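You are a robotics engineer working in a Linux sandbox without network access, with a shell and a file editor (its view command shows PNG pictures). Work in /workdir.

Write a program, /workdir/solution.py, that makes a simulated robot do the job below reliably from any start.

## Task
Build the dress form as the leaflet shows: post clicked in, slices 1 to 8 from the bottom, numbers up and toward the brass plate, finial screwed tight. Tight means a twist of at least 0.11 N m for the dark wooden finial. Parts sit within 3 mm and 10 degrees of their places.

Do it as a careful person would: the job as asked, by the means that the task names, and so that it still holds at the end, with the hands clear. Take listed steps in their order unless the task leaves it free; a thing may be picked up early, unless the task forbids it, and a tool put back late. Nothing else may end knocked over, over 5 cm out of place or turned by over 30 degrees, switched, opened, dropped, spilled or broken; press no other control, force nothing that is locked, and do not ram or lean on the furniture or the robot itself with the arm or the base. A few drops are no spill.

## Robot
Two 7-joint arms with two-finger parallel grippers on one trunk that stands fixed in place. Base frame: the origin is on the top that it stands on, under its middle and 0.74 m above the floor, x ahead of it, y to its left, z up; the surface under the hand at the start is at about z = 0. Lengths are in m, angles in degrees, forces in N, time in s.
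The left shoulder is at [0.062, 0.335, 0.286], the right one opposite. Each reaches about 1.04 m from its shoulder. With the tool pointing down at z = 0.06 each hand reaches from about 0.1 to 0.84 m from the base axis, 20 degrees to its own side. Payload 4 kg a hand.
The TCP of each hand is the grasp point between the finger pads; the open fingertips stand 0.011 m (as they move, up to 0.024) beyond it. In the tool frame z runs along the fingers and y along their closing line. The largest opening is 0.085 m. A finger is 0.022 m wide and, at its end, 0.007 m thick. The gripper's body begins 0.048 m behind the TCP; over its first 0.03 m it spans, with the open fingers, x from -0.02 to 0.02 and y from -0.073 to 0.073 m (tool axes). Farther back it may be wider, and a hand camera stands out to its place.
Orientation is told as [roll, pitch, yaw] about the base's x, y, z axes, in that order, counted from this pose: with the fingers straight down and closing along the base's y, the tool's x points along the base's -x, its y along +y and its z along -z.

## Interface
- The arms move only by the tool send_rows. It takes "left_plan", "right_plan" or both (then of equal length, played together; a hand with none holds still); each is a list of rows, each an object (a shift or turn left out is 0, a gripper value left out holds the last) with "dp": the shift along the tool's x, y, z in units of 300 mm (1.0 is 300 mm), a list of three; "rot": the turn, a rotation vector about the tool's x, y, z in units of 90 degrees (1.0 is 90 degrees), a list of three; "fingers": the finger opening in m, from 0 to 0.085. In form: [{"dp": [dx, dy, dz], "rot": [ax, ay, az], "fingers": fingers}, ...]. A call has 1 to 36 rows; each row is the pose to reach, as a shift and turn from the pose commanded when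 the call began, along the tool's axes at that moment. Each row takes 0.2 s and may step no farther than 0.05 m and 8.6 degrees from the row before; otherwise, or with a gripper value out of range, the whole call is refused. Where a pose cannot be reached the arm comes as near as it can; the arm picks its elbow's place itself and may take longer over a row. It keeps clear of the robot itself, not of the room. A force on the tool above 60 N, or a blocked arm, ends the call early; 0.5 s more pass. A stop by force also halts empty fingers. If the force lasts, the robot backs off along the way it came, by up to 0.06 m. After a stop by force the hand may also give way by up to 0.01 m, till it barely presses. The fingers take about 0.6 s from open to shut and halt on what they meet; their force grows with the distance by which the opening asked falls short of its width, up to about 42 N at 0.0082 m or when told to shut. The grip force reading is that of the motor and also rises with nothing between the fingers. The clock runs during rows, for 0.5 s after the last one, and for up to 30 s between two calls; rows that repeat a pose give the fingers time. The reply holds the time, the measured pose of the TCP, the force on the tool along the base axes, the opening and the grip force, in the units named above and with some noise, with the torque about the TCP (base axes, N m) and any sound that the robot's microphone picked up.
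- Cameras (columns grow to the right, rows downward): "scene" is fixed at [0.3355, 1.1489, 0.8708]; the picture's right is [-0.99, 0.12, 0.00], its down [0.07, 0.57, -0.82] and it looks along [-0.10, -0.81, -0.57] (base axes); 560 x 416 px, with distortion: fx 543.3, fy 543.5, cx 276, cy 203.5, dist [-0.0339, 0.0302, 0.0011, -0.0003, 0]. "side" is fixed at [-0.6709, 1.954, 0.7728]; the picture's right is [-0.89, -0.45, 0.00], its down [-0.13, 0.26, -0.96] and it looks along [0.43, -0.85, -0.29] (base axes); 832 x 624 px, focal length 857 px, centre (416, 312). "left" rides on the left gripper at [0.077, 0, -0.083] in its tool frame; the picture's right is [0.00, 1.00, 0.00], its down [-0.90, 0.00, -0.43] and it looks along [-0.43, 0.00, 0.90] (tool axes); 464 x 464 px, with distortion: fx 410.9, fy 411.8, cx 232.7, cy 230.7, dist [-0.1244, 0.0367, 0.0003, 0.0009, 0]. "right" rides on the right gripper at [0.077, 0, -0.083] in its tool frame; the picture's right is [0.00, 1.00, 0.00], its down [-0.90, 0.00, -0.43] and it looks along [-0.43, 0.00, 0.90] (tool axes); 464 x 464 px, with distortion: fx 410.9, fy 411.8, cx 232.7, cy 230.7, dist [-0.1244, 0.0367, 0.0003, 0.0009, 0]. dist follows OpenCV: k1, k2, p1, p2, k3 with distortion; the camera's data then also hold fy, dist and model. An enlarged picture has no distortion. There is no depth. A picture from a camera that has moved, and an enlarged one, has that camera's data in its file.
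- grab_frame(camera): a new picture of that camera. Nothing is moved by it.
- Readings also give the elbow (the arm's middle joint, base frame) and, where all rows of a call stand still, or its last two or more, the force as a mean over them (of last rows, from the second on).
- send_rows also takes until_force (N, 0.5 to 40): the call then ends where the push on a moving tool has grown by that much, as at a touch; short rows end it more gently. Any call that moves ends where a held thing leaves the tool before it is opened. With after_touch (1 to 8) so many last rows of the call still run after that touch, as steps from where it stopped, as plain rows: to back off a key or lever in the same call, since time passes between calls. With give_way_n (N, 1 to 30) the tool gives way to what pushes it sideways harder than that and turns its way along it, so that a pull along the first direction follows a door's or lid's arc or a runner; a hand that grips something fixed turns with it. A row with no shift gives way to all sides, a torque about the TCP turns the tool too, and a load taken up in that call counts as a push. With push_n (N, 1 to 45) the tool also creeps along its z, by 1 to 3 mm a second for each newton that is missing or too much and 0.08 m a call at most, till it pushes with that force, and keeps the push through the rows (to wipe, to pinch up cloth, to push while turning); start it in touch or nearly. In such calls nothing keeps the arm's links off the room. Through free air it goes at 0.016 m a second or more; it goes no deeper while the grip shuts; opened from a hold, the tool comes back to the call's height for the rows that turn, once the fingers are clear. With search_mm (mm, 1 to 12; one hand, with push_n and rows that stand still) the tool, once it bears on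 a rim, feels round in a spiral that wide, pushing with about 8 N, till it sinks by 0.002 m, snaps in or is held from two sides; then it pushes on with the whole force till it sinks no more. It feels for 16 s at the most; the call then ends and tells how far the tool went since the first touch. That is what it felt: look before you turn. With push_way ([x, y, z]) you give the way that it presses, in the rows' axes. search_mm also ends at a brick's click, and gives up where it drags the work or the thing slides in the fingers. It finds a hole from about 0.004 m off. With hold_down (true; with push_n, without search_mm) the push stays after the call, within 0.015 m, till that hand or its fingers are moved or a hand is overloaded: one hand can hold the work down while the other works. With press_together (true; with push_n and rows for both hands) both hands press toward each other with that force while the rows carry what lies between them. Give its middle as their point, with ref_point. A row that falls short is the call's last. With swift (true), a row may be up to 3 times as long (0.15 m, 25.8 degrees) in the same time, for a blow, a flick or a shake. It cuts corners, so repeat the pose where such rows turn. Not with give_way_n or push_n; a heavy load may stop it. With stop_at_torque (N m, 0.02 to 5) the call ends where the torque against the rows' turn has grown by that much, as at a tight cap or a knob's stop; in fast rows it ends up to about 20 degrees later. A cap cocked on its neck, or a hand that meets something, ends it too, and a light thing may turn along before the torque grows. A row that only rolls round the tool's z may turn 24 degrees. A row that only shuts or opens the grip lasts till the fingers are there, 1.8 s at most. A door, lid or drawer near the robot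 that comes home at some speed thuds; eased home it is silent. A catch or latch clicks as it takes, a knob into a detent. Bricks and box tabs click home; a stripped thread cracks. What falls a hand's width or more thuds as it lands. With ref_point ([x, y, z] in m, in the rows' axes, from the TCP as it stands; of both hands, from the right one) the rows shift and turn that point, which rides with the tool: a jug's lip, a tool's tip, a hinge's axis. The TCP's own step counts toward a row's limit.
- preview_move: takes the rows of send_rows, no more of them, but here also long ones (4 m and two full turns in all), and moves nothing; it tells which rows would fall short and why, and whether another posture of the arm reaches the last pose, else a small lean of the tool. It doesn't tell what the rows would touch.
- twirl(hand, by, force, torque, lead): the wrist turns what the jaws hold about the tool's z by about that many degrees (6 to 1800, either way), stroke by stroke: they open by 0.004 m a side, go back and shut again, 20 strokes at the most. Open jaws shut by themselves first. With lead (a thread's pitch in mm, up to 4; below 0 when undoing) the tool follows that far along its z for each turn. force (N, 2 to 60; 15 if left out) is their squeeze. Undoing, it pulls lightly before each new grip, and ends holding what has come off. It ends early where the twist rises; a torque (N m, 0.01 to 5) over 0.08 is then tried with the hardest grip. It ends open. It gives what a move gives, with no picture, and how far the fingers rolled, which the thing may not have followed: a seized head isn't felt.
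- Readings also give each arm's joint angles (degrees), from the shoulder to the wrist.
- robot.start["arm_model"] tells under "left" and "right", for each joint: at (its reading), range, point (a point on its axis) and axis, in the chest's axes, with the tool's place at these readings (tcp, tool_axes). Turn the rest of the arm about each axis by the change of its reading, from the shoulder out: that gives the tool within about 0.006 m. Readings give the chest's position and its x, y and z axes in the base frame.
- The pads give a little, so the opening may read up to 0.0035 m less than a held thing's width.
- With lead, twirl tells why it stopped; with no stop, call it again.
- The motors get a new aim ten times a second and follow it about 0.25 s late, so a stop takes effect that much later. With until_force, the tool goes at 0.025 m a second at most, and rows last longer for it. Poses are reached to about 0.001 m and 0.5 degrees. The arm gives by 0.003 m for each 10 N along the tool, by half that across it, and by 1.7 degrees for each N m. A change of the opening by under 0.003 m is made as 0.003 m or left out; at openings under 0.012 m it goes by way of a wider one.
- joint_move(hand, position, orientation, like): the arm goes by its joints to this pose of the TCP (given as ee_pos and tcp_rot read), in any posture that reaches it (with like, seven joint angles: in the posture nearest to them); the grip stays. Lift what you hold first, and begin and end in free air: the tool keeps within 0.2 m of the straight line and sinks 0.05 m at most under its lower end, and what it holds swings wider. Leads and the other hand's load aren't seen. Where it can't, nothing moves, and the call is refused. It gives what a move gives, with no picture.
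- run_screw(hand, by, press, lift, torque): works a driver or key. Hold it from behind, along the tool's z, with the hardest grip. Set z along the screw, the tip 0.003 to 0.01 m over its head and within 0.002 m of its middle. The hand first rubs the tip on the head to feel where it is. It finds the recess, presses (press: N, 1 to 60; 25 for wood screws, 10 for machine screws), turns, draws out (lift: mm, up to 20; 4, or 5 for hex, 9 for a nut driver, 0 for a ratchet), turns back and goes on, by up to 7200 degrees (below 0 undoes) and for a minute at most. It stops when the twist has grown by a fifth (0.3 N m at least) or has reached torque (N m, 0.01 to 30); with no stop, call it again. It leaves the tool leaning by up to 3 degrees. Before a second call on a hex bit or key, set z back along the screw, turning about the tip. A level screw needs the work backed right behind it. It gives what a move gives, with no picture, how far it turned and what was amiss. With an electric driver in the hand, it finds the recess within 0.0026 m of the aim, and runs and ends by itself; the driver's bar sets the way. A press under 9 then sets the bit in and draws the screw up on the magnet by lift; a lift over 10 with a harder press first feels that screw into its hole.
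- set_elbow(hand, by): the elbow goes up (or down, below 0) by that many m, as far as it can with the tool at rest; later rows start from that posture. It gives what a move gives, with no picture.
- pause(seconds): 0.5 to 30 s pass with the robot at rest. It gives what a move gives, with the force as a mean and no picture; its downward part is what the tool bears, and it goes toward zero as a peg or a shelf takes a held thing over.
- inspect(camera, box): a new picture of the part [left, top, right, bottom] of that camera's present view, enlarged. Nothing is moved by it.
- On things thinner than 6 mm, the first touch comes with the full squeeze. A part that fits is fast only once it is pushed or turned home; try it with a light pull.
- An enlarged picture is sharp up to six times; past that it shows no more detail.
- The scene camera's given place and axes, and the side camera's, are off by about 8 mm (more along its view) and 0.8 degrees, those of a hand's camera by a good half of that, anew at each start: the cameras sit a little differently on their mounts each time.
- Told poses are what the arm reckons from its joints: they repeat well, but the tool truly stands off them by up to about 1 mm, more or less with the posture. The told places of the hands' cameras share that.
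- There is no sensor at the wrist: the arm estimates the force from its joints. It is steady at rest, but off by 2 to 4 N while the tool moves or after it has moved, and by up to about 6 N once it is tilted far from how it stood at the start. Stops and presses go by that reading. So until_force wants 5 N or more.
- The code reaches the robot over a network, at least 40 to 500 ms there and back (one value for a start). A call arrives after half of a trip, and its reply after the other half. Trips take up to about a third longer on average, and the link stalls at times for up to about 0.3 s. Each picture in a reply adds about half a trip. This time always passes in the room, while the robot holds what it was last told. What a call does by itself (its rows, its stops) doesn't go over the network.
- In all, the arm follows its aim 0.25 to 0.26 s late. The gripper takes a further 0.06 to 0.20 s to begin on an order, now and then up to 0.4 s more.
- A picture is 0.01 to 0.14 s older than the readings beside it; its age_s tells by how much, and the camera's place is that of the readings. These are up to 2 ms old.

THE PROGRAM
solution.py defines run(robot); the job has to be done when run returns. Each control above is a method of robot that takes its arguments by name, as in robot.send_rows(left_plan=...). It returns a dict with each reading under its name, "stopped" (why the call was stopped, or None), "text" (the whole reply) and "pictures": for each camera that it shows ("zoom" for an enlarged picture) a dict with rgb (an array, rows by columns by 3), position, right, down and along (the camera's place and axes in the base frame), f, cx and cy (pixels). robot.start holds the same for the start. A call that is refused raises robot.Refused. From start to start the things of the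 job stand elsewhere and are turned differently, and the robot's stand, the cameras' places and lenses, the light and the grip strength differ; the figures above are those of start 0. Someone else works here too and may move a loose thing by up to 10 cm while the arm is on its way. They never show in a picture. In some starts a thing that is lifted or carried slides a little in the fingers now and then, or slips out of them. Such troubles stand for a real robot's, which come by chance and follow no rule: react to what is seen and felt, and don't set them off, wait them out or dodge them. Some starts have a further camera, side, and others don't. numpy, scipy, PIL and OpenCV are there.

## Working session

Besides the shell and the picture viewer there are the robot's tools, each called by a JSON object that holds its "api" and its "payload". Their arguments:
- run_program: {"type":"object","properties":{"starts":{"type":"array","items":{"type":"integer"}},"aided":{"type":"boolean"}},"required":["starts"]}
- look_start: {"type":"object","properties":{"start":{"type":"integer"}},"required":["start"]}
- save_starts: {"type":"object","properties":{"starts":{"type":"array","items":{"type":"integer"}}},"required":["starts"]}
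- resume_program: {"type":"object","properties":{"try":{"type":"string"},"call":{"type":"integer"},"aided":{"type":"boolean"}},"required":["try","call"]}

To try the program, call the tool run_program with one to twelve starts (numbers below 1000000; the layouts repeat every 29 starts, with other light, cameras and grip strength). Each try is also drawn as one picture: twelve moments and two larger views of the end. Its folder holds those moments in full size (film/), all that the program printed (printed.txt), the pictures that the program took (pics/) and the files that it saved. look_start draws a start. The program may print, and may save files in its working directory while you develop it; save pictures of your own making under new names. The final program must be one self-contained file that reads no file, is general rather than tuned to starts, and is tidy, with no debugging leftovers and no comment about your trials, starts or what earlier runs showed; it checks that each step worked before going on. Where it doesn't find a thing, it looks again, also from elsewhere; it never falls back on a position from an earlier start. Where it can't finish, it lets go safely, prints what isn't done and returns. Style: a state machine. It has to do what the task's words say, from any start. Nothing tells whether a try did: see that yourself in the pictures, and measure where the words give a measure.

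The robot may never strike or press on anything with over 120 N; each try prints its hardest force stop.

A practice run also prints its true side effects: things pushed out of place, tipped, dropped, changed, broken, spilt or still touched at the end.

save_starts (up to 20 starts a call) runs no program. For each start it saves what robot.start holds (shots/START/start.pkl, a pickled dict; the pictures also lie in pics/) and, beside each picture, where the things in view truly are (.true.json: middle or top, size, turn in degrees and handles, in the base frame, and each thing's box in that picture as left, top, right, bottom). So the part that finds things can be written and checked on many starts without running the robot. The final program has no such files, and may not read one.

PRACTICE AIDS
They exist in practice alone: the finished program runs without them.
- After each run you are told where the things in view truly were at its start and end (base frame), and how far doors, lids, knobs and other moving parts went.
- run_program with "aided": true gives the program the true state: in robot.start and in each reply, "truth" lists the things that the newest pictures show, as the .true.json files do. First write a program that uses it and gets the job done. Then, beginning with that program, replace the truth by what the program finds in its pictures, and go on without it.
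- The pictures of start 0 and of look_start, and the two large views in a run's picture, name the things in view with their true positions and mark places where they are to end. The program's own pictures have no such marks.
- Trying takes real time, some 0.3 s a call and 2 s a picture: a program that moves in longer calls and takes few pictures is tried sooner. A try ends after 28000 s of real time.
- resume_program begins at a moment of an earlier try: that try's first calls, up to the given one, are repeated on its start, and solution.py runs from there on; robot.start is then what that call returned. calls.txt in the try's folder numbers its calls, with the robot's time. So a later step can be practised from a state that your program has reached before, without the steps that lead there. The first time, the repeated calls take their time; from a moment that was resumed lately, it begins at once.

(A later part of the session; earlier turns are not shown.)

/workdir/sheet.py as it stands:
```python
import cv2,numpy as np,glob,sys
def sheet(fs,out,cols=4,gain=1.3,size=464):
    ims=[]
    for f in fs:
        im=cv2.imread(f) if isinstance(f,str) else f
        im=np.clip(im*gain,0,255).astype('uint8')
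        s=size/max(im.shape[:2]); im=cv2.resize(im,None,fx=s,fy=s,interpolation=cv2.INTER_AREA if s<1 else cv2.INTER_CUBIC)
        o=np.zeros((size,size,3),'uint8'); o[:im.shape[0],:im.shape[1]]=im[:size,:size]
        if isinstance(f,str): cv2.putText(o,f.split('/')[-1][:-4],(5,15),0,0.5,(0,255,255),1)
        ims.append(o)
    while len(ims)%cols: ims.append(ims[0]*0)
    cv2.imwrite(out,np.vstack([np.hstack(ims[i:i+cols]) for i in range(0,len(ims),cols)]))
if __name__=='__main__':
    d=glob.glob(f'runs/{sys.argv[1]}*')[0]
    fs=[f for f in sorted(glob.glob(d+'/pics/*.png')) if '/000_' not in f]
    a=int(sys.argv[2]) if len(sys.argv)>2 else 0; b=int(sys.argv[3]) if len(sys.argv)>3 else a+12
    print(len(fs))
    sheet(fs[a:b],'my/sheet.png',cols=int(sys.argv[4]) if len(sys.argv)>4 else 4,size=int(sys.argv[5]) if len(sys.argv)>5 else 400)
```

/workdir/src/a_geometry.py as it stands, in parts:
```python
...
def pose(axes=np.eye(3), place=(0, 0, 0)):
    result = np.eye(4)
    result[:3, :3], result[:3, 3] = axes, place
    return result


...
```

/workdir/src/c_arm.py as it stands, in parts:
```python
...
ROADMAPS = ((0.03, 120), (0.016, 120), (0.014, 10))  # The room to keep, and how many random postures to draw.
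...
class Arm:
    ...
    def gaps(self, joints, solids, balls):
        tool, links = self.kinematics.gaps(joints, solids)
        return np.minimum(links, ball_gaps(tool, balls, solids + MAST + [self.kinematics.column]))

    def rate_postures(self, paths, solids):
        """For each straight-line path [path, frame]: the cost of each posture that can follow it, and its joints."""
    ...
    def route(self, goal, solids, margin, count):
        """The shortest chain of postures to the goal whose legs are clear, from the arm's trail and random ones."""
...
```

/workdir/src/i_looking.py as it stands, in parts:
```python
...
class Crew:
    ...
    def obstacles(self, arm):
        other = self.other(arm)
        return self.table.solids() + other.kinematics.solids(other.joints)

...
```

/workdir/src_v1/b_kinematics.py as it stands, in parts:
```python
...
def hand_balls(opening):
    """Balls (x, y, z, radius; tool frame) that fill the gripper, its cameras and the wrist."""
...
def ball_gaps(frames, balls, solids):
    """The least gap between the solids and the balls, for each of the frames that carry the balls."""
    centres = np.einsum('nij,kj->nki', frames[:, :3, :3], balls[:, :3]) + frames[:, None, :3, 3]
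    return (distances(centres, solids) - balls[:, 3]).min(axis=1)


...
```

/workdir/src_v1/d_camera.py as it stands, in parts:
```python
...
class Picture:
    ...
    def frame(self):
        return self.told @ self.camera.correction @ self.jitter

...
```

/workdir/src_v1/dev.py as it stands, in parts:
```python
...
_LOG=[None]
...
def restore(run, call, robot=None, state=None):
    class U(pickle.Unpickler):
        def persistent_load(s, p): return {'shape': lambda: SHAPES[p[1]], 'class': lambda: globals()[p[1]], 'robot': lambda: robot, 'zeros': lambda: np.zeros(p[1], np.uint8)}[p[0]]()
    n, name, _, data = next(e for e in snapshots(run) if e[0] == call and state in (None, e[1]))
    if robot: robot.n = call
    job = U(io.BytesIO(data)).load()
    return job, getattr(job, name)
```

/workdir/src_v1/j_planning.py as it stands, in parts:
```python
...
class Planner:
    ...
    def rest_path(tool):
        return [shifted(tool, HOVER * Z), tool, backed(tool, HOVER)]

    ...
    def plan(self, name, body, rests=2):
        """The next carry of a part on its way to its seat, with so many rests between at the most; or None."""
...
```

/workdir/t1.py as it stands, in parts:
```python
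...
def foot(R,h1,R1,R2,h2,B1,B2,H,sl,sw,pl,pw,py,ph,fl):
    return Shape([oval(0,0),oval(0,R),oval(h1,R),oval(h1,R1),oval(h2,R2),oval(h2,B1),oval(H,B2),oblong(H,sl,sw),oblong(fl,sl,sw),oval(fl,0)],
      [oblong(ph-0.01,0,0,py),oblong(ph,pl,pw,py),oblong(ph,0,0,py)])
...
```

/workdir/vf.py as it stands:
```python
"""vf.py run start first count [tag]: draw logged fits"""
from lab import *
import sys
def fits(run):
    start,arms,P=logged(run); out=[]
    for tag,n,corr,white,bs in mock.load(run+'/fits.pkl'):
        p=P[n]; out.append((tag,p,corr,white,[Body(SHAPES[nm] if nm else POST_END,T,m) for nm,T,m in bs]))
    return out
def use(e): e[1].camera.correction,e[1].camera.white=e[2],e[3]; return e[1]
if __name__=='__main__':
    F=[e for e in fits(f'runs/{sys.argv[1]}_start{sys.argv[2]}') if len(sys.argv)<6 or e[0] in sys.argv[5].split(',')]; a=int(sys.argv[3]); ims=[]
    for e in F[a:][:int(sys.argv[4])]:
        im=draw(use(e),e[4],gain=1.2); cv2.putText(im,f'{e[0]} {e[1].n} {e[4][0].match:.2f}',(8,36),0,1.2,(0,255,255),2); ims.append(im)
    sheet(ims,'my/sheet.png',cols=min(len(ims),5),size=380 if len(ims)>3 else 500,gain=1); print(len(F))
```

```bash
cd /workdir && cat src/h_table.py src/i_looking.py src/dev.py x_seat.py
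```

```text
# --------------------------------------------------------------------------------------------------------------
# What is known of the table
# --------------------------------------------------------------------------------------------------------------

TABLE_TOP = barrier((0, 0, 0), Z)
ELBOW_ROOM = 0.68
SEARCHED_SIDEWAYS = 0.6
TALLEST = 0.27
SURE = 0.42


class Table:
    """The form as far as it is built, the loose things about it, and the places that have not been seen yet."""

    def __init__(self):
        self.foot, self.built, self.loose = None, [], {}
        self.leaflet, self.boards, self.pegs, self.clutter = None, [], [], []
        self.unseen = {'all': barrier((0, 0, TALLEST), Z)}
        self.middle, self.far_end = 0.06, 0.68

    def seat(self, name):
        return self.foot.pose @ pose(place=(0, 0, SEATS[name]))

    @property
    def form(self):
        return [self.foot] + stacked(self.foot.pose, self.built) if self.foot else []

    def bodies(self, without=None):
        return self.form + [body for name, body in self.loose.items() if name != without]

    def supports(self):
        """What parts rest on, and fingertips may come very close to."""
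        bodies = [body for body in self.form if body.shape is not SHAPES['post']]
        return [TABLE_TOP, *self.boards] + [solid for body in bodies for solid in body.solids]

    def hindrances(self, without=None):
        solids = [barrier((self.far_end, 0, 0), -X), barrier((0, self.middle - ELBOW_ROOM, 0), Y)]
        solids += [*self.unseen.values(), *self.pegs, *self.clutter] + ([self.leaflet] if self.leaflet else [])
        bodies = self.form[1:2] + [body for name, body in self.loose.items() if name != without]
        return solids + [solid for body in bodies for solid in body.solids]

    def solids(self, without=None):
        return self.supports() + self.hindrances(without)

    def floor(self, points, margin=2 * MM):
        """The height of the table or board under each point; the boards count as wider by the margin."""
        return np.where(distances(points * (1, 1, 0), self.boards) < margin, BOARD_HEIGHT, 0.0)

    def settle(self, body):
        """Take a body that nearly lies flat to lie flat, and one that nearly touches the floor to rest on it."""
        axes = body.pose[:3, :3]
        if min(body.tilt, 180 - body.tilt) < 2.5:
            axes = axes_along(Z * np.sign(axes[2, 2]), axes[:, 0])
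            body.pose = pose(axes, body.middle - axes @ body.shape.middle)
        points = apply(body.pose, body.shape.points)
        gap = (points[:, 2] - self.floor(points, -3 * MM)).min()
        if abs(gap) < 3.5 * MM:
            body.pose = shifted(body.pose, -gap * Z)
        return body

    def settled(self, name, body):
        """How a part comes to lie when it is let go on the floor: one that only slants drops flat."""
        if min(body.tilt, 180 - body.tilt) > (65 if name.startswith('slice') else 20):
            return body
        axes = swing_onto(body.pose[:3, 2], Z * np.sign(body.pose[2, 2])) @ body.pose[:3, :3]
        return resting(body.shape, axes, body.middle, self.floor(body.middle))

    def free_spots(self, name, count):
        """Flat places to put a part down, the roomiest first and well apart."""
        ahead, aside = np.arange(0.22, 0.52, 0.02), self.middle + np.arange(-0.5, 0.51, 0.02)
        grid = np.array(list(itertools.product(ahead, aside, [0])))
        slabs = [Solid(board.frame, (*board.half[:2], 1)) for board in self.boards]
        flat = np.abs(distances(grid, slabs)) > SHAPES[name].half[0] + 0.015
        grid[:, 2] = self.floor(grid)
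        room = flat * distances(grid + 0.01 * Z, self.hindrances(name) + self.foot.solids)
        room *= 1 - 0.5 * np.linalg.norm(grid - (0.38, self.middle, 0), axis=1)
        spots = []
        while len(spots) < count and room.max() > 0.045:
            spots.append(grid[room.argmax()])
            room[np.linalg.norm(grid - spots[-1], axis=1) < 0.14] = 0
        return spots

    def missing(self):
        return [name for name in SEATS if name not in self.built and name not in self.loose]

    def searched(self, picture):
        """The pixels that show the work area, and not the leaflet, the robot or what is on the foot."""
        points = picture.level(0.015)
        area = (np.abs(points[..., 1] - self.middle) < SEARCHED_SIDEWAYS) & (np.abs(points[..., 0] - 0.41) < 0.3)
        for height in np.arange(0.012, TALLEST, 0.02):
            area[area] = distances(picture.level(height)[area], [self.leaflet]) > 0
        on_foot = covered(picture, [Body(PLATE_ALONE, self.foot.pose), *self.form[1:]], 4)
        return area & (picture.open_view > 0) & ~on_foot

    def unexplained(self, picture, margin):
        """The wooden or brass patches of a picture that no known body accounts for."""
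        patches = filled(picture.colours['warm'] & self.searched(picture)) > 0
        return patches & ~covered(picture, self.loose.values(), margin)

    def forget_moved(self, picture):
        """Drop the loose things that the picture should show but does not."""
        for name, body in list(self.loose.items()):
            if picture.shows(apply(body.pose, body.shape.rings)).mean() > 0.9:
                found = fit(Body(body.shape, body.pose), [picture], (0.01, 0.01, 0.001, 3, 3, 30), (2, 1.5, 1, 1),
                            self.bodies(name))
                if found.match < 0.4 or np.linalg.norm(found.middle - body.middle) > 4 * MM:
                    del self.loose[name]

    def forget_parts(self):
        """Keep the loose things only as obstacles, so that they are recognised anew."""
        self.clutter += [solid for body in self.loose.values() for solid in body.solids]
        self.loose.clear()

    def note_boards(self, picture):
        for board in find_boards(picture):
            self.boards = [old for old in self.boards if np.linalg.norm(old.frame[:3, 3] - board.frame[:3, 3]) > 0.15]
            self.boards.append(board)

    def note_parts(self, spots, pictures):
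        """Recognise the thing at each spot in its close pictures."""
        for spot, close in zip(spots, pictures):
            names = [name for name in COLOURS if name not in self.built and name not in self.loose]
            close = [picture for picture in close if picture.shows(spot)]
            if names and close and distances(spot, [s for body in self.loose.values() for s in body.solids]) > 0:
                sureness, name, body = recognise(spot, close, names)
                if sureness > SURE:
                    self.loose[name] = self.settle(body)

    def note_pegs(self, picture):
        """Small wooden dots with a board's green round them are its pegs."""
        dots = picture.colours['warm'] & ~covered(picture, self.bodies(), 4)
        for spot, radius in patch_middles(picture, dots, 1.7 * MM):
            spot = picture.on_level(picture.project(spot)[0], (BOARD_HEIGHT + PEG_HEIGHT) / 2)
            ring = picture.project(spot + 0.009 * direction(np.arange(0, 360, 30)))[0]
            green = sample(np.uint8(picture.colours['green']), ring).mean()
            if radius < 4 * MM and green > 0.6 and distances(spot, self.pegs) > 2 * MM:
                self.pegs.append(rod(spot * (1, 1, 0), np.append(spot[:2], PEG_HEIGHT), 3.5 * MM))

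    def note_clutter(self, picture):
        """Whatever else shows counts as an obstacle."""
        self.clutter = [solid for solid in self.clutter if not picture.shows(solid.frame[:3, 3])]
        patches = self.unexplained(picture, 2) & ~covered(picture, [self.foot], 3)
        for spot, radius in patch_middles(picture, patches, 5 * MM):
            self.clutter.append(rod(spot * (1, 1, 0), np.append(spot[:2], 0.04), 1.8 * radius))


# --------------------------------------------------------------------------------------------------------------
# The two arms over the table, and how they look at it
# --------------------------------------------------------------------------------------------------------------

LOOK_DOWN = hand_axes(180, CAMERA_LEAN)
SURVEY_HEIGHT = 0.55
BEFORE_MAST = 0.04


class Crew:
    """Both arms; one works while the other waits high up."""

    def __init__(self, robot):
        link = Link(robot)
        self.left, self.right = self.arms = Arm(link, 'left'), Arm(link, 'right')
        self.table = Table()

    def other(self, arm):
        return self.right if arm is self.left else self.left

    def nearest(self, place):
        return self.left if place[1] > self.table.middle else self.right

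    def obstacles(self, arm):
        other = self.other(arm)
        return self.table.solids() + other.kinematics.solids(other.joints)

    def park(self, arm):
        if not arm.parked:
            place = (0.34, arm.side * max(0.4, 0.38 + arm.side * self.table.middle), 0.66)
            arm.travel([[pose(hand_axes(180, 55) @ turn(Z, roll), place)] for roll in (0, 180)], self.obstacles(arm))
            arm.parked, arm.parked_solids = True, arm.kinematics.solids(arm.joints)

    def clear_away(self):
        for arm in self.arms:
            with suppress(Trouble):
                self.park(arm)

    def travel(self, arm, paths, like=None):
        self.park(self.other(arm))
        return arm.travel(paths, self.obstacles(arm), like)

    def look_at(self, arm, point, distance, attitudes):
        tools = [arm.camera.viewpoint(point, distance, axes) for axes in attitudes]
        paths = [[tool] for tool in tools if tool[0, 3] > BEFORE_MAST]
        if not paths:
            raise NoWay('there is no room to look from there')
        self.travel(arm, paths)

    def look_from(self, arm, point, distance, azimuth=0, slant=0):
        """Bring the camera to look at the point from about that azimuth, at that slant off the vertical."""
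        self.look_at(arm, point, distance, [turn(direction(azimuth + spare + 90), slant) @ turn(Z, roll) @ LOOK_DOWN
                                            for spare in (0, -35, 35) for roll in (0, -30, 30, -60, 60)])

    def find_foot(self, arm):
        """Look down from one place after another till the foot shows."""
        known = [self.table.foot.middle[:2]] if self.table.foot else []
        for x, y in known + [(0.32, -0.08), (0.28, -0.22), (0.28, 0.08), (0.4, -0.08), (0.3, 0.25), (0.3, -0.35)]:
            self.look_from(arm, np.array([x, y, 0]), SURVEY_HEIGHT - 0.05)
            picture = arm.camera.shoot()
            arm.camera.balance(picture)
            foot = find_foot(picture, self.table.built)
            if foot:
                return foot
        raise Trouble('the foot was not found')

    def find_form(self):
        """Look aslant at the form from its plate's side, and note where it stands. Returns the arm that saw it.
        The next part counts as built here, since it may be on the post and would pass for the plate."""
        table = self.table
        front, parts = heading(table.foot.pose[:3, :3] @ PLATE), list(SEATS)[:len(table.built) + 1]
        for across, aside in itertools.product((1, -1), (0, -50, 50, -100, 100)):
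            arm = self.nearest(table.middle * Y + across * direction(front + aside))
            with suppress(NoWay):
                self.look_from(arm, table.foot.middle + 0.08 * Z, 0.48, front + aside, 38)
                foot = find_foot(arm.camera.shoot(), parts)
                if foot:
                    close = arm.camera.shoot(foot.middle, 0.09)
                    unturned = Body(foot.shape, pose(table.foot.pose[:3, :3], foot.pose[:3, 3]))
                    for body in (foot, unturned):
                        fit(body, [close], LEVEL, covers=stacked(body.pose, parts))
                    table.foot = foot if foot.match > unturned.match + 0.03 else unturned
                    return arm
        raise Trouble('the form was not found')

    def calibrate(self, arm):
        """Find how the camera sits on its mount, from pictures of the foot from several sides."""
        table, camera = self.table, arm.camera
        foot = self.find_foot(arm)
        if not table.foot:
            table.middle = foot.middle[1]
            table.unseen = {'left': Solid(pose(place=(0.4, table.middle + 0.66, 0)), (0.25, 0.5, TALLEST)),
                            'right': Solid(pose(place=(0.4, table.middle - 0.66, 0)), (0.25, 0.5, TALLEST)),
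                            'leaflet': Solid(pose(place=(0.68, table.middle, 0)), (0.2, 0.3, TALLEST)),
                            'middle': barrier((0, 0, 0.05), Z)}
        table.foot, pictures = foot, [camera.shoot(foot.middle, 0.08)]
        for azimuth, lean, distance in ((0, 0, 0.28), (90, 10, 0.3), (90, 45, 0.26), (165, 20, 0.24), (0, 25, 0.2)):
            attitudes = [hand_axes(180 - arm.side * azimuth + spare, lean) for spare in (0, -15, 15)]
            with suppress(NoWay):
                self.look_at(arm, foot.middle, distance, attitudes)
                pictures.append(camera.shoot(foot.middle, 0.08))
        if len(pictures) < 4 or not calibrate(foot, pictures):
            raise Trouble(f'the {arm.name} camera could not be calibrated')
        arm.calibrated = True

    def find_leaflet(self, arm):
        for spread, slant in ((0.11, 12), (0.07, 22), (0.15, 5)):
            pictures = []
            for side in (arm.side, -arm.side):
                axes = turn(X, -side * 100 * spread) @ turn(Y, -slant) @ LOOK_DOWN
                self.look_at(arm, np.array([0.55, self.table.middle, 0.08]), 0.54, [axes])
                pictures.append(arm.camera.shoot())
            self.table.leaflet = find_leaflet(pictures)
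            if self.table.leaflet:
                del self.table.unseen['leaflet']
                self.table.far_end = self.table.leaflet.frame[0, 3] + 0.04
                return
        raise Trouble('the leaflet was not found')

    def survey(self, arm, point, azimuth):
        """Look at the table about a point, from above and then aslant, and bring what is known of it up to date."""
        table, camera = self.table, arm.camera
        point = np.append(point[:2], 0)
        self.look_from(arm, point, SURVEY_HEIGHT)
        above = camera.shoot()
        table.note_boards(above)
        table.forget_moved(above)
        spots = [spot for spot, _ in patch_middles(above, table.unexplained(above, 1), 8 * MM)]
        lines = post_lines(above, table.searched(above)) if 'post' in table.missing() else []
        close = [[camera.shoot(spot, 0.065)] for spot in spots]
        if spots or lines:
            self.look_from(arm, point, SURVEY_HEIGHT - 0.05, azimuth, 28)
            aslant = camera.shoot()
            for spot, pictures in zip(spots, close):
                pictures += [camera.shoot(spot, 0.065)] if aslant.shows(spot) else []
            table.note_parts(spots, close)
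            for picture in itertools.chain(*close):
                table.note_pegs(picture)
            if 'post' in table.missing():
                self.note_post(camera, lines + post_lines(aslant, table.searched(aslant)), [above, aslant])
        table.note_clutter(above)

    def note_post(self, camera, lines, pictures):
        """Try the post lying along each line, and standing in the foot or its holder; confirm the best by its ends."""
        table, covers = self.table, self.table.bodies()
        rated = [fit_lying_post(spot, way, pictures, covers) for spot, way in lines]
        stands = [body.pose @ pose(place=TENON_IN_HOLDER * Z) for name, body in table.loose.items() if name == 'holder']
        for frame in (table.seat('post'), *stands):
            standing = fit(Body(SHAPES['post'], frame), pictures, covers=covers)
            rated.append((standing.match * ends_match(standing.pose, pictures, covers, 0.6), standing))
        for _, body in sorted(rated, key=lambda entry: -entry[0])[:2]:
            ends = [camera.shoot(apply(body.pose, (0, 0, along)), 0.05) for along in (0.035, 0.205)]
            fit(body, pictures + ends, covers=covers)
            if body.match * ends_match(body.pose, ends, covers, 0.6) > 0.3:
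                table.loose['post'] = table.settle(body)
                return


import pickle, time, os
np.set_printoptions(precision=4, suppress=True, linewidth=200)
_LOG=[None]
def log(*a):
    if _LOG[0] is None: _LOG[0]=open('log.txt','w')
    print(*a,file=_LOG[0],flush=True)
class Spy:
    def __init__(s, robot):
        s.r = robot; s.start = robot.start; s.Refused = robot.Refused; s.n = 0; s.p = 0
        s.f = open('log.pkl', 'wb'); pickle.dump(('start', {}, robot.start), s.f)
    def note(s, *a):
        pickle.dump(('note', {}, a), s.f); s.f.flush()
    def __getattr__(s, name):
        def call(**k):
            try: r = getattr(s.r, name)(**k)
            except s.Refused as e:
                log('   REFUSED', name, e); pickle.dump(('refused', k, {'text': str(e)}), s.f); raise
            s.n += 1
            q = r
            if name == 'inspect':
                z = r['pictures']['zoom']
                q = {**r, 'pictures': {'zoom': {**z, 'rgb': cv2.imencode('.png', np.asarray(z['rgb']))[1]}}}
            pickle.dump((name, k, q), s.f); s.f.flush()
            if 'left_ee_pos' in r:
                h = k.get('hand') or ('left' if 'left_plan' in k else 'right')
                extra = [l for l in r['text'].split('\n') if l and not l.startswith(('t:', 'left_', 'right_', 'chest')) and 'joints allow' not in l]
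                o = {a: b for a, b in k.items() if a not in ('hand', 'left_plan', 'right_plan', 'position', 'orientation', 'like')}
                if 'like' in k: o = 'dq %.0f' % np.abs(np.array(k['like']) - r[h + '_joint angles']).max()
                log('  ', s.n, name[:5], h[0], r['t'], r[h + '_ee_pos'], r[h + '_tcp_rot'], 'F', r[h + '_force'], 'w', r[h + '_width'], r[h + '_grasp_force'], 'q', [int(x) for x in r[h + '_joint angles']], o or '', extra or '')
            else:
                log('  ', s.n, name, k['camera'][0], k['box'], 'pic', s.p); s.p += 1
            return r
        return call
def seen_as(tag, picture, *bodies):
    with open('fits.pkl', 'ab') as f:
        pickle.dump((tag, picture.number, picture.camera.correction, picture.camera.white, [(next((n for n, s in SHAPES.items() if s is b.shape), None), b.pose.copy(), b.match) for b in bodies]), f)
_init = Picture.__init__
_count = itertools.count()
def _numbered(s, *a):
    _init(s, *a); s.number = next(_count)
Picture.__init__ = _numbered
import io
class _Pickler(pickle.Pickler):
    def persistent_id(s, o):
        if isinstance(o, Shape): return ('shape', next((n for n, x in SHAPES.items() if x is o), 'post'))
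        if isinstance(o, type) and globals().get(o.__name__) is o and o.__module__ == Job.__module__: return ('class', o.__name__)
        if isinstance(o, Spy): return ('robot', 0)
        if isinstance(o, np.ndarray) and o.ndim == 3 and o.size > 100000: return ('zeros', o.shape)
def snapshot(job, state):
    b = io.BytesIO(); _Pickler(b).dump(job); spy = job.crew.left.link.robot
    log('STATE', state.__name__, job.name, spy.n)
    with open('snaps.pkl', 'ab') as f: pickle.dump((spy.n, state.__name__, job.name, b.getvalue()), f)
def snapshots(run):
    f, out = open(f'/workdir/runs/{run}/snaps.pkl', 'rb'), []
    while True:
        try: out.append(pickle.load(f))
        except EOFError: return out
def restore(run, call, robot=None, state=None):
    class U(pickle.Unpickler):
        def persistent_load(s, p): return {'shape': lambda: SHAPES[p[1]], 'class': lambda: globals()[p[1]], 'robot': lambda: robot, 'zeros': lambda: np.zeros(p[1], np.uint8)}[p[0]]()
    n, name, _, data = next(e for e in snapshots(run) if e[0] == call and state in (None, e[1]))
    if robot: robot.n = call
    job = U(io.BytesIO(data)).load()
    return job, getattr(job, name)

_leave, _choose, _seat = Job.leave, Job.choose, Job.check_seat
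_asked, _skipped = set(), set()
def leave(self):
    _leave(self)
    self.form_in_doubt = True
    if self.name == 'post': self.form_in_doubt = False; return self.tick_off
    raise Trouble('TEST doubt')
def choose(self):
    waiting = [n for n in SEATS if n not in self.table.built]
    if waiting and waiting[0] != 'post' and waiting[0] not in _asked and not self.form_in_doubt:
        self.name = waiting[0]; _asked.add(self.name)
        self.arm = self.crew.find_form()
        if _seat(self) == self.tick_off: print('TEST FALSE POSITIVE', self.name)
    return _choose(self)
def check_seat(self):
    if self.name == 'slice 3' and self.name not in _skipped:
        _skipped.add(self.name); return self.choose
    return _seat(self)
Job.leave, Job.choose, Job.check_seat = leave, choose, check_seat
```

```bash
cd /workdir && cat runs/038_start187/printed.txt | tail -40; grep -n -E "STATE|TROUBLE|PLAN" runs/038_start187/log.txt | tail -70; cat x_screw.py; cat t57.py | head -30
```

```text
post: it slipped out of the fingers
sleeve: TEST doubt
slice 1: TEST doubt
slice 2: TEST doubt
slice 3: TEST doubt
slice 3: it was not found
slice 4: TEST doubt
slice 5: TEST doubt
slice 6: the fingers did not get hold of it
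slice 6: TEST doubt
slice 7: TEST doubt
slice 8: TEST doubt
neck: TEST doubt
disc: TEST doubt
finial: no clear way for the right arm
finial: no clear way for the right arm
finial: no clear way for the right arm
finial: no clear way for the right arm
finial: no clear way for the right arm
finial: no clear way for the right arm
finial: there is no way to take it
finial: there is no way to take it
finial: there is no way to take it
finial: there is no way to take it
finial: there is no way to take it
finial: there is no way to take it
Not done: finial, tightening the finial
915:STATE recover finial 603
916:STATE put_down finial 603
926:STATE choose finial 610
927:PLAN finial right lean 70 cost 460 rest [0.28   0.1752 0.008 ] [20.0822 -0.     22.7336] 0.044
928:STATE approach finial 610
933:STATE take finial 613
938:STATE put_down finial 617
939:TROUBLE finial no clear way for the right arm
940:STATE recover finial 617
941:STATE put_down finial 617
951:STATE choose finial 624
952:PLAN finial right lean 70 cost 609 rest [0.28   0.1752 0.008 ] [20.0612 -0.     22.6887] 0.044
953:STATE approach finial 624
958:STATE take finial 627
963:STATE put_down finial 631
964:TROUBLE finial no clear way for the right arm
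965:STATE recover finial 631
966:STATE put_down finial 631
976:STATE choose finial 638
977:PLAN finial right lean 70 cost 757 rest [0.28   0.1752 0.008 ] [20.1011 -0.     22.7689] 0.044
978:STATE approach finial 638
983:STATE take finial 641
988:STATE put_down finial 645
989:TROUBLE finial no clear way for the right arm
990:STATE recover finial 645
991:STATE put_down finial 645
1001:STATE choose finial 652
1002:PLAN finial right lean 70 cost 904 rest [0.28   0.1752 0.008 ] [20.0669 -0.     22.6979] 0.044
1003:STATE approach finial 652
1008:STATE take finial 655
1013:STATE put_down finial 659
1014:TROUBLE finial no clear way for the right arm
1015:STATE recover finial 659
1016:STATE put_down finial 659
1026:STATE choose finial 666
1027:PLAN finial right lean 70 cost 1056 rest [0.28   0.1752 0.008 ] [20.0714 -0.     22.7125] 0.044
1028:STATE approach finial 666
1033:STATE take finial 669
1038:STATE put_down finial 673
1039:TROUBLE finial no clear way for the right arm
1040:STATE recover finial 673
1041:STATE put_down finial 673
1051:STATE choose finial 680
1052:TROUBLE finial there is no way to take it
1053:STATE recover finial 680
1054:STATE choose finial 680
1055:STATE search finial 680
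1062:STATE choose finial 686
1063:TROUBLE finial there is no way to take it
1064:STATE recover finial 686
1065:STATE choose finial 686
1066:STATE search finial 686
1073:STATE choose finial 692
1074:TROUBLE finial there is no way to take it
1075:STATE recover finial 692
1076:STATE choose finial 692
1077:STATE search finial 692
1084:STATE choose finial 698
1085:TROUBLE finial there is no way to take it
1086:STATE recover finial 698
1087:STATE choose finial 698
1088:STATE search finial 698
1095:STATE choose finial 704
1096:TROUBLE finial there is no way to take it
1097:STATE recover finial 704
1098:STATE choose finial 704
1099:STATE search finial 704
1106:STATE choose finial 710
1107:TROUBLE finial there is no way to take it
1108:STATE give_up finial 710

def run(robot):
    robot = Spy(robot)
    job, st = restore('025_start164', 398, robot, 'screw_on')
    job.crew.left.link.readings = robot.start
    job.run(st)
from lab import *
from vf import fits
names=list(SEATS)
for st,yaw in ((187,180),(188,-92),(190,145)):
    run=f'runs/037_start{st}'; F=fits(run); start,arms,P=logged(run)
    for h,a in arms.items():
        e=[e for e in F if e[1].camera.arm.name==h][-1]; a.camera.correction,a.camera.white=e[2],e[3]
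    L=open(run+'/log.txt').read().split('\n'); out=[]; name=None
    for i,l in enumerate(L):
        if l.startswith('STATE check_form'): name=' '.join(l.split()[2:-1])
        if l.startswith('form at') and name in('slice 1','slice 4','disc'):
            n=int(L[i-2].split()[-1]); parts=names[:names.index(name)]
            f=find_foot(P[n],parts); ms=[]
            for y in (heading(f.pose[:3,0]),yaw,yaw+7,yaw+15,yaw+90,yaw+180):
                b=Body(f.shape,pose(turn(Z,y),f.pose[:3,3])); fit(b,[P[n+1]],LEVEL,covers=stacked(b.pose,parts)); ms.append(f'{heading(b.pose[:3,0]):.0f}/{b.match:.2f}')
            print(st,name,ms)
```

```bash
cd /workdir && sed -n 890,930p runs/038_start187/log.txt | cut -c1-260; cat lab.py | head -40; cat src/b_kinematics.py
```

```text
   587 joint l 1150.9 [0.3319, 0.1703, 0.3961] [30.2, 1.1, -172.8] F [-1.6, -0.2, 1.5] w 0.0418 0.1 q [0, -8, 0, 105, -30, 78, -2] dq 1 
   588 inspect l [0, 0, 464, 464] pic 249
   589 inspect l [134, 140, 271, 276] pic 250
   590 joint l 1155.0 [0.2571, -0.0012, 0.3372] [20.4, 9.9, 126.4] F [-0.5, 1.0, 0.3] w 0.0418 0.1 q [40, 5, -1, 100, -23, 71, 20] dq 1 
   591 inspect l [171, 167, 320, 316] pic 251
SEATED finial 0.13 0.07 [4.0249 0.2939 0.0017] [ 0.0228 -0.2019 -0.1917]
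   592 joint l 1158.5 [0.2256, 0.0254, 0.3304] [26.6, 20.9, 160.5] F [-1.8, 0.2, 0.7] w 0.0418 0.0 q [47, -15, -1, 124, -21, 42, -12] dq 2 
   593 inspect l [173, 157, 323, 307] pic 252
SEATED finial 0.11 0.06 [-4.0062  0.3502 -0.327 ] [-0.1638 -0.2819  0.0586]
PLAN finial right lean 70 cost 311 rest [0.28   0.1752 0.008 ] [20.0804 -0.     22.7557] 0.044
STATE approach finial 593
   594 send_ r 1166.5 [0.3398, -0.4047, 0.6602] [-0.2, 54.9, 179.9] F [-1.3, -3.0, -1.9] w 0.0439 0.2 q [-51, -26, 5, 82, -41, 87, 44]  
   595 joint l 1169.1 [0.3893, 0.1925, 0.5015] [24.9, 38.8, 178.8] F [-1.9, -0.5, -1.6] w 0.0418 0.0 q [8, -21, 3, 103, -24, 60, 10] dq 0 
   596 joint l 1171.6 [0.34, 0.4, 0.66] [0.3, 55.0, -179.9] F [-0.7, -1.7, -2.7] w 0.0418 0.2 q [-28, -28, 9, 82, -27, 79, 32] dq 2 
   597 joint r 1174.4 [0.4957, -0.4824, 0.4227] [-23.6, 13.2, 169.0] F [-1.7, -1.3, -0.6] w 0.0439 0.0 q [-35, 16, 2, 71, -27, 91, 28] dq 0 
   598 joint r 1177.1 [0.5197, -0.411, 0.0958] [-23.2, -30.7, 177.0] F [1.5, -1.0, -1.2] w 0.0439 0.0 q [-19, 59, 0, 60, -14, 95, 13] dq 1 
   599 inspect r [158, 92, 320, 255] pic 253
look 0.73 [ 1.2759  0.6581 -0.1377] [-0.298  -0.9193 -0.537 ] tilt 101
STATE take finial 599
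   600 send_ r 1178.5 [0.5147, -0.3986, 0.0697] [-22.7, -29.9, 176.3] F [0.2, -2.1, 0.0] w 0.0439 0.2 q [-18, 59, 0, 65, -15, 89, 13]  
   601 send_ r 1180.8 [0.5077, -0.3831, 0.0331] [-22.8, -30.0, 176.3] F [0.5, -1.4, 0.6] w 0.0439 0.0 q [-17, 61, 0, 68, -15, 83, 14] {'until_force': 7.0} 
   602 send_ r 1182.2 [0.5077, -0.383, 0.0331] [-22.7, -29.9, 176.2] F [0.2, -1.4, 0.7] w 0.0277 35.8 q [-17, 61, 0, 68, -15, 83, 14]  
   603 send_ r 1184.2 [0.5072, -0.383, 0.103] [-22.7, -29.9, 176.2] F [-0.4, 0.0, -0.8] w 0.0277 35.5 q [-17, 55, 0, 67, -15, 90, 12]  
STATE put_down finial 603
TROUBLE finial no clear way for the right arm
STATE recover finial 603
STATE put_down finial 603
   604 joint r 1214.5 [0.5073, -0.383, 0.1027] [-22.7, -29.9, 176.2] F [-0.1, -0.2, -0.8] w 0.0277 35.1 q [-17, 55, 0, 67, -15, 90, 12] dq 0 
   605 inspect r [127, 192, 358, 423] pic 254
in hand 0.8 [-1.454   0.2127  1.7593] [-0.1611 -0.9737 -0.3829]
   606 send_ r 1215.8 [0.5082, -0.3831, 0.0459] [-22.8, -29.9, 176.2] F [-0.8, -2.2, -0.6] w 0.0277 36.0 q [-17, 60, 0, 68, -15, 84, 13]  
   607 send_ r 1218.0 [0.5077, -0.3834, 0.0331] [-22.8, -30.0, 176.2] F [0.3, -1.4, -0.8] w 0.0277 35.8 q [-17, 61, 0, 68, -15, 83, 13] {'until_force': 7.0} 
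   608 send_ r 1219.0 [0.5077, -0.3833, 0.0331] [-22.7, -29.9, 176.2] F [0.3, -1.2, -1.0] w 0.0385 0.0 q [-17, 61, 0, 68, -15, 83, 14]  
   609 send_ r 1220.3 [0.5208, -0.4103, 0.0969] [-22.7, -29.9, 176.2] F [1.3, -1.3, 0.4] w 0.0385 0.0 q [-19, 58, 0, 61, -14, 93, 13]  
   610 inspect r [160, 97, 319, 256] pic 255
put down 0.75 [ 0.4987 -0.3741  0.0148] 102.25986833028692
STATE choose finial 610
PLAN finial right lean 70 cost 460 rest [0.28   0.1752 0.008 ] [20.0822 -0.     22.7336] 0.044
STATE approach finial 610
   611 send_ r 1227.9 [0.5208, -0.41, 0.0965] [-22.7, -29.9, 176.2] F [1.1, -1.3, 0.6] w 0.0443 0.1 q [-19, 58, 0, 61, -14, 93, 13]  
   612 joint r 1228.8 [0.5196, -0.4095, 0.0957] [-23.0, -31.0, 176.4] F [0.4, 0.0, -0.1] w 0.0443 0.0 q [-19, 59, 0, 60, -14, 95, 12] dq 0 
"""Offline helpers: load the sources and logged pictures."""
import glob, types, pickle, mock, cv2, numpy as np
exec(compile(''.join(open(f).read() for f in sorted(glob.glob('/workdir/src/[a-z]_*.py'))),'src_all','exec'))
np.set_printoptions(precision=4, suppress=True, linewidth=200)
from sheet import sheet
def logged(path):
    L=mock.load(path+'/log.pkl'); start=L[0][2]
    link=Link(types.SimpleNamespace(start=start)); arms={h:Arm(link,h) for h in('left','right')}
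    out=[]; tag=None
    for i,(n,k,r) in enumerate(L):
        if n=='note': tag=r[0]
        elif n=='inspect':
            z=r['pictures']['zoom']
            if np.ndim(z['rgb'])<3: z['rgb']=cv2.imdecode(z['rgb'],1)
            a=arms[k['camera']]; p=Picture(r['pictures']['zoom'],a.camera,a.opening); p.tag=tag; p.raw=np.asarray(r['pictures']['zoom']['rgb']); p.n=len(out); out.append(p)
        elif 'left_ee_pos' in r: link.readings=r
    return start,arms,out
def draw(p,bodies,gain=1.3,scale=2):
    im=np.clip(getattr(p,'raw',p.rgb)[...,::-1]*float(gain),0,255).astype('uint8'); im=cv2.resize(im,None,fx=scale,fy=scale,interpolation=cv2.INTER_CUBIC)
    for b in bodies:
        idx,w=visible_edges(p,b,[o for o in bodies if o is not b])
        if len(idx)==0: continue
        nm,off,m=find_edges(p,b,idx,0.4*MM); px=p.project(apply(b.pose,b.shape.points[idx]))[0]
        for q,mm in zip(px,m): cv2.circle(im,np.int32(np.round((q+0.5)*scale-0.5)),2,(0,255,0) if mm>0.4 else (0,0,255),-1)
    return im
def tune(make,par,groups,reaches,calibrate=False,sigma=3.0,play=FREE,fixed=()):
    """groups: list of (body,[pictures]); joint Gauss-Newton on shape parameters, poses marginalised."""
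    names=[n for n in par if n not in fixed]; par=dict(par)
    for reach in reaches:
        S=make(**par); D=[(make(**{**par,n:par[n]-1e-4}),) for n in names]
        D=[(d[0].points-S.points)/-1e-4 if len(d[0].points)==len(S.points) else None for d in D]
        if any(d is None for d in D):
            par={k:(v if k in fixed else v+np.random.uniform(-.01,.01)) for k,v in par.items()}; continue
        H=np.eye(len(names))/sigma**2; g=np.zeros(len(names))
        for body,pics in groups:
            body.shape=S; fit(body,pics,play,(max(reach,1),reach,reach))
            cams=list({p.camera for p in pics}) if calibrate else []
            N=6*(1+len(pics)+len(cams)); st=1/np.concatenate([play]+[JITTER]*len(pics)+[MOUNT]*len(cams))**2
            R=[];E=[];M=[]
            for j,p in enumerate(pics):

# --------------------------------------------------------------------------------------------------------------
# The robot's shape and kinematics
# --------------------------------------------------------------------------------------------------------------

WIDEST = 0.085
CAMERA_PLACE = np.array([0.077, 0.0, -0.083])
CAMERA_LEAN = 25.6
MAST = [rod((0.05, 0, 0), (-0.11, 0, 0.85), 0.03), Solid(pose(place=(0.04, 0, 0.03)), (0.09, 0.06, 0.045))]
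SWIVELS = np.arange(-80.0, 81.0, 16.0)
JOINT_MARGIN = 7.0
LINK_MARGIN = 0.015


def tip_reach(opening):
    """How far the fingertips stand beyond the TCP."""
    return 0.024 - 0.057 + np.sqrt(0.057 ** 2 - (0.005 + 0.369 * opening) ** 2)


def hand_balls(opening):
    """Balls (x, y, z, radius; tool frame) that fill the gripper, its cameras and the wrist."""
    tip, half = tip_reach(opening), opening / 2
    crank = np.radians(39 - 46 * opening / WIDEST)
    knuckle = (0.0306 + 0.03 * np.cos(crank), 0.0317 * np.sin(crank) - 0.0835)
    outer_link = np.linspace((half + 0.024, tip - 0.052), knuckle, 4)
    inner_link = np.linspace((half + 0.009, tip - 0.046), (0.0132, -0.0775), 4)[:3]
    quarter = [(0.0102, half + y, tip - 0.0008, 0.0008) for y in (0.0008, 0.0067)]
    quarter += [(x, half + 0.0038, tip - back, 0.0038) for x in (0.0025, 0.0075) for back in (0.0038, 0.010)]
    quarter += [(0.005, half + 0.007, tip - back, 0.007) for back in (0.016, 0.027, 0.038)]
    quarter += [(0.006, y, z, 0.009) for y, z in outer_link] + [(0.012, y, z, 0.009) for y, z in inner_link]
    side = quarter + [(-x, y, z, radius) for x, y, z, radius in quarter]
    side += [(0, 0.036, -0.083, 0.019), (0, 0.018, -0.072, 0.021), (0.060, 0.029, -0.157, 0.023),
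             (-0.045, 0.008, -0.095, 0.011), (-0.045, 0.008, -0.114, 0.011),
             (0.088, 0.006, -0.095, 0.010), (0.091, 0.006, -0.108, 0.010)]
    middle = [(0, 0, -0.066, 0.019), (0, 0, -0.095, 0.024), (0.076, 0, -0.103, 0.015), (0.060, 0, -0.157, 0.023)]
    middle += [(x, 0, -0.053, 0.005) for x in (-0.014, 0.014)] + [(x, 0, -0.102, 0.017) for x in (0.033, 0.056)]
    middle += [(0, 0, z, 0.040) for z in (-0.135, -0.165, -0.195, -0.225)]
    return np.array(side + [(x, -y, z, radius) for x, y, z, radius in side] + middle)


def ball_gaps(frames, balls, solids):
    """The least gap between the solids and the balls, for each of the frames that carry the balls."""
    centres = np.einsum('nij,kj->nki', frames[:, :3, :3], balls[:, :3]) + frames[:, None, :3, 3]
    return (distances(centres, solids) - balls[:, 3]).min(axis=1)


def euler_zyz(axes, flip):
    first = np.arctan2(flip * axes[..., 1, 2], flip * axes[..., 0, 2])
    second = flip * np.arccos(np.clip(axes[..., 2, 2], -1, 1))
    third = np.arctan2(flip * axes[..., 2, 1], -flip * axes[..., 2, 0])
    return np.degrees(np.stack([first, second, third], axis=-1))


class Kinematics:
    """Forward and inverse kinematics of one arm, for whole arrays of postures at once."""

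    def __init__(self, model, chest):
        self.limits = np.array(model['range'], float)
        self.axes = unit(np.array(model['axis']) @ chest[:3, :3].T)
        self.points = apply(chest, model['point'])
        self.tool = chest @ pose(np.array(model['tool_axes']).T, model['tcp'])
        tool, points, axes = self.forward(-np.array(model['at'])[None])
        self.tool, self.points, self.axes = tool[0], points[0], axes[0]
        self.signs = np.sign([axis[1 if i % 2 else 2] for i, axis in enumerate(self.axes)])
        self.shoulder = np.append(self.points[0, :2], self.points[1, 2])
        self.upper, self.fore = self.points[3, 2] - self.points[1, 2], self.points[5, 2] - self.points[3, 2]
        self.hand = self.tool[2, 3] - self.points[5, 2]
        self.column = rod(self.shoulder * (1, 1, 0), self.shoulder + 0.04 * Z, 0.05)

    def forward(self, joints):
        """Tool poses, and the points and axes of the joints."""
        axes, place = np.tile(np.eye(3), (len(joints), 1, 1)), np.zeros((len(joints), 3))
        joint_points, joint_axes = [], []
        for axis, point, angle in zip(self.axes, self.points, joints.T):
            joint_points.append(axes @ point + place)
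            joint_axes.append(axes @ axis)
            axes = axes @ turn(axis, angle)
            place = joint_points[-1] - axes @ point
        tool = np.tile(np.eye(4), (len(joints), 1, 1))
        tool[:, :3, :3], tool[:, :3, 3] = axes @ self.tool[:3, :3], axes @ self.tool[:3, 3] + place
        return tool, np.stack(joint_points, axis=1), np.stack(joint_axes, axis=1)

    def postures(self, frames):
        """Joint angles [frame, way, joint] for each way to hold elbow, shoulder and wrist; NaN where there are none."""
        ways = np.array(list(itertools.product(SWIVELS, (1, -1), (1, -1))))
        goals = np.repeat(frames, len(ways), axis=0)
        swivel, shoulder_flip, wrist_flip = np.tile(ways, (len(frames), 1)).T
        wrist = goals[:, :3, 3] - self.hand * goals[:, :3, 2]
        for _ in range(3):
            joints = self._solve(wrist, goals[:, :3, :3], np.radians(swivel), shoulder_flip, wrist_flip)
            miss = goals[:, :3, 3] - self.forward(joints)[0][:, :3, 3]
            wrist = wrist + miss
        joints[(np.linalg.norm(miss, axis=1) > 0.006) | (self.slack(joints) < JOINT_MARGIN)] = np.nan
        return joints.reshape(len(frames), len(ways), 7)

    def _solve(self, wrist, tool_axes, swivel, shoulder_flip, wrist_flip):
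        line = unit(wrist - self.shoulder)
        span = np.clip(np.linalg.norm(wrist - self.shoulder, axis=1), 0.15, self.upper + self.fore - 0.004)[:, None]
        sideways = unit(np.cross(Z, line))
        outward = np.cos(swivel)[:, None] * np.cross(line, sideways) + np.sin(swivel)[:, None] * sideways
        along = (span ** 2 + self.upper ** 2 - self.fore ** 2) / (2 * span)
        elbow = along * line + np.sqrt(self.upper ** 2 - along ** 2) * outward
        upper, fore = unit(elbow), unit(span * line - elbow)
        hinge = self.signs[3] * unit(np.cross(upper, fore))
        bend = self.signs[3] * np.degrees(np.arccos(np.clip((upper * fore).sum(axis=1), -1, 1)))
        upper_axes = np.stack([np.cross(hinge, upper), hinge, upper], axis=2)
        wrist_axes = (upper_axes @ turn(Y, bend)).transpose(0, 2, 1) @ tool_axes @ self.tool[:3, :3].T
        return self.signs * np.column_stack([euler_zyz(upper_axes, shoulder_flip), bend,
                                             euler_zyz(wrist_axes, wrist_flip)])

    def slack(self, joints):
        return np.minimum(joints - self.limits[:, 0], self.limits[:, 1] - joints).min(axis=-1)

    def gaps(self, joints, solids):
        """Tool poses, and the least gap between the arm's links and the solids or the robot itself."""
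        tool, points, _ = self.forward(joints)
        shoulder, elbow, wrist = points[:, 1, None], points[:, 3, None], points[:, 5, None]
        share = np.linspace(0, 1, 8)[:, None]
        upper, fore = shoulder + share[3:] * (elbow - shoulder), elbow + share * (wrist - elbow)
        hand = wrist + share * (tool[:, None, :3, 3] - wrist)
        links = distances(np.concatenate([upper, fore, hand[:, :3]], axis=1), solids + MAST) - 0.052
        column = distances(np.concatenate([fore[:, 5:], hand], axis=1), [self.column]) - 0.06
        folded = np.linalg.norm(upper[:, :, None] - hand[:, None, 2:], axis=3) - 0.12
        return tool, np.minimum.reduce([links.min(axis=1), column.min(axis=1), folded.min(axis=(1, 2))])

    def solids(self, joints):
        """The arm as an obstacle for the other one."""
        tool, points, _ = (value[0] for value in self.forward(joints[None]))
        shoulder, elbow, wrist = points[1], points[3], points[5]
        hand = Solid(tool @ pose(place=(0.022, 0, -0.078)), (0.082, 0.076, 0.102), 0.04)
        return [self.column, hand] + [rod(a - 0.04 * unit(b - a), b + 0.04 * unit(b - a), 0.055) for a, b in
                                      ((shoulder, elbow), (elbow, wrist), (wrist, apply(tool, (0, 0, -0.18))))]
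```

```bash
cd /workdir && cat mk.sh; cat > t58.py <<'EOF'
import glob, sys, time
src=''.join(open(f).read() for f in sorted(glob.glob('src/[a-k]_*.py')))+open('src/dev.py').read()
exec(compile(src,'all','exec'))
_LOG[0]=sys.stdout
job,st=restore('038_start187',603,None,'put_down')
arm,crew,table=job.arm,job.crew,job.table
tool=job.plan.rest@job.plan.grasp.on_part
path=np.array([job.planner.rest_path(tool)])
solids=crew.obstacles(arm)
print('tool',tool, 'clutter',[(s.frame[:3,3],s.half) for s in table.clutter], 'loose',list(table.loose))
cost,joints=arm.rate_postures(path,solids)
print('costs',np.sort(cost.ravel())[:8])
print('ball gap', ball_gaps(path[:,0],arm.balls,solids), ball_gaps(path[:,0],hand_balls(arm.opening),solids))
for s in solids:
    g=ball_gaps(path[:,0],arm.balls,[s])[0]
    if g<0.03: print('near',s.frame[:3,3],s.half,g)
print('now',arm.joints, 'foot', table.foot.pose[:3,3])
for w in np.argsort(cost[0])[:5]:
    g=joints[0,w]; print(cost[0,w],g.round(0),arm.gaps(np.array([arm.joints,g]),solids,arm.balls))
    if np.isfinite(cost[0,w]):
        for rm in ROADMAPS:
            t=time.time(); r=arm.route(g,solids,*rm); print('   ',rm,None if r is None else len(r),round(time.time()-t,1))
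EOF
python t58.py
```

```text
#!/bin/bash
cd /workdir; cat src/[a-z]_*.py src/dev.py $1 > solution.py; python3 -m py_compile solution.py && date
tool [[ 0.342  -0.      0.9397  0.2599]
 [-0.     -1.     -0.      0.1752]
 [ 0.9397 -0.     -0.342   0.0308]
 [ 0.      0.      0.      1.    ]] clutter [] loose ['holder']
costs [62.5167 67.7486 83.2679 84.3304 86.8299 87.3424 88.4525 98.3464]
ball gap [0.0653] [0.0653]
now [-17.6  55.6  -0.2  67.9 -15.3  90.4  12.1] foot [ 0.2286 -0.0253 -0.    ]
62.51666991890792 [ -45.  -90. -102.   90.  -16.   44.  -87.] [0.0355 0.0532]
    (0.03, 120) None 1.9
    (0.016, 120) None 2.0
    (0.014, 10) None 1.3
67.74855743791832 [ -49.  -81. -115.   90.    7.   42. -106.] [0.0355 0.0532]
    (0.03, 120) None 1.9
    (0.016, 120) None 1.8
    (0.014, 10) None 1.2
83.26787527015212 [ -54.  -73. -130.   90.   30.   46. -124.] [0.0355 0.0469]
    (0.03, 120) None 1.9
    (0.016, 120) None 1.9
    (0.014, 10) None 1.4
84.33042719638699 [ 129.   73.   50.   93.   29.   46. -124.] [0.0355 0.0457]
    (0.03, 120) None 1.9
    (0.016, 120) None 2.0
    (0.014, 10) None 1.3
86.82991979406852 [ 135.   81.   65.   93.    7.   42. -106.] [0.0355 0.0532]
    (0.03, 120) None 1.8
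    (0.016, 120) None 1.9
    (0.014, 10) None 1.3
```

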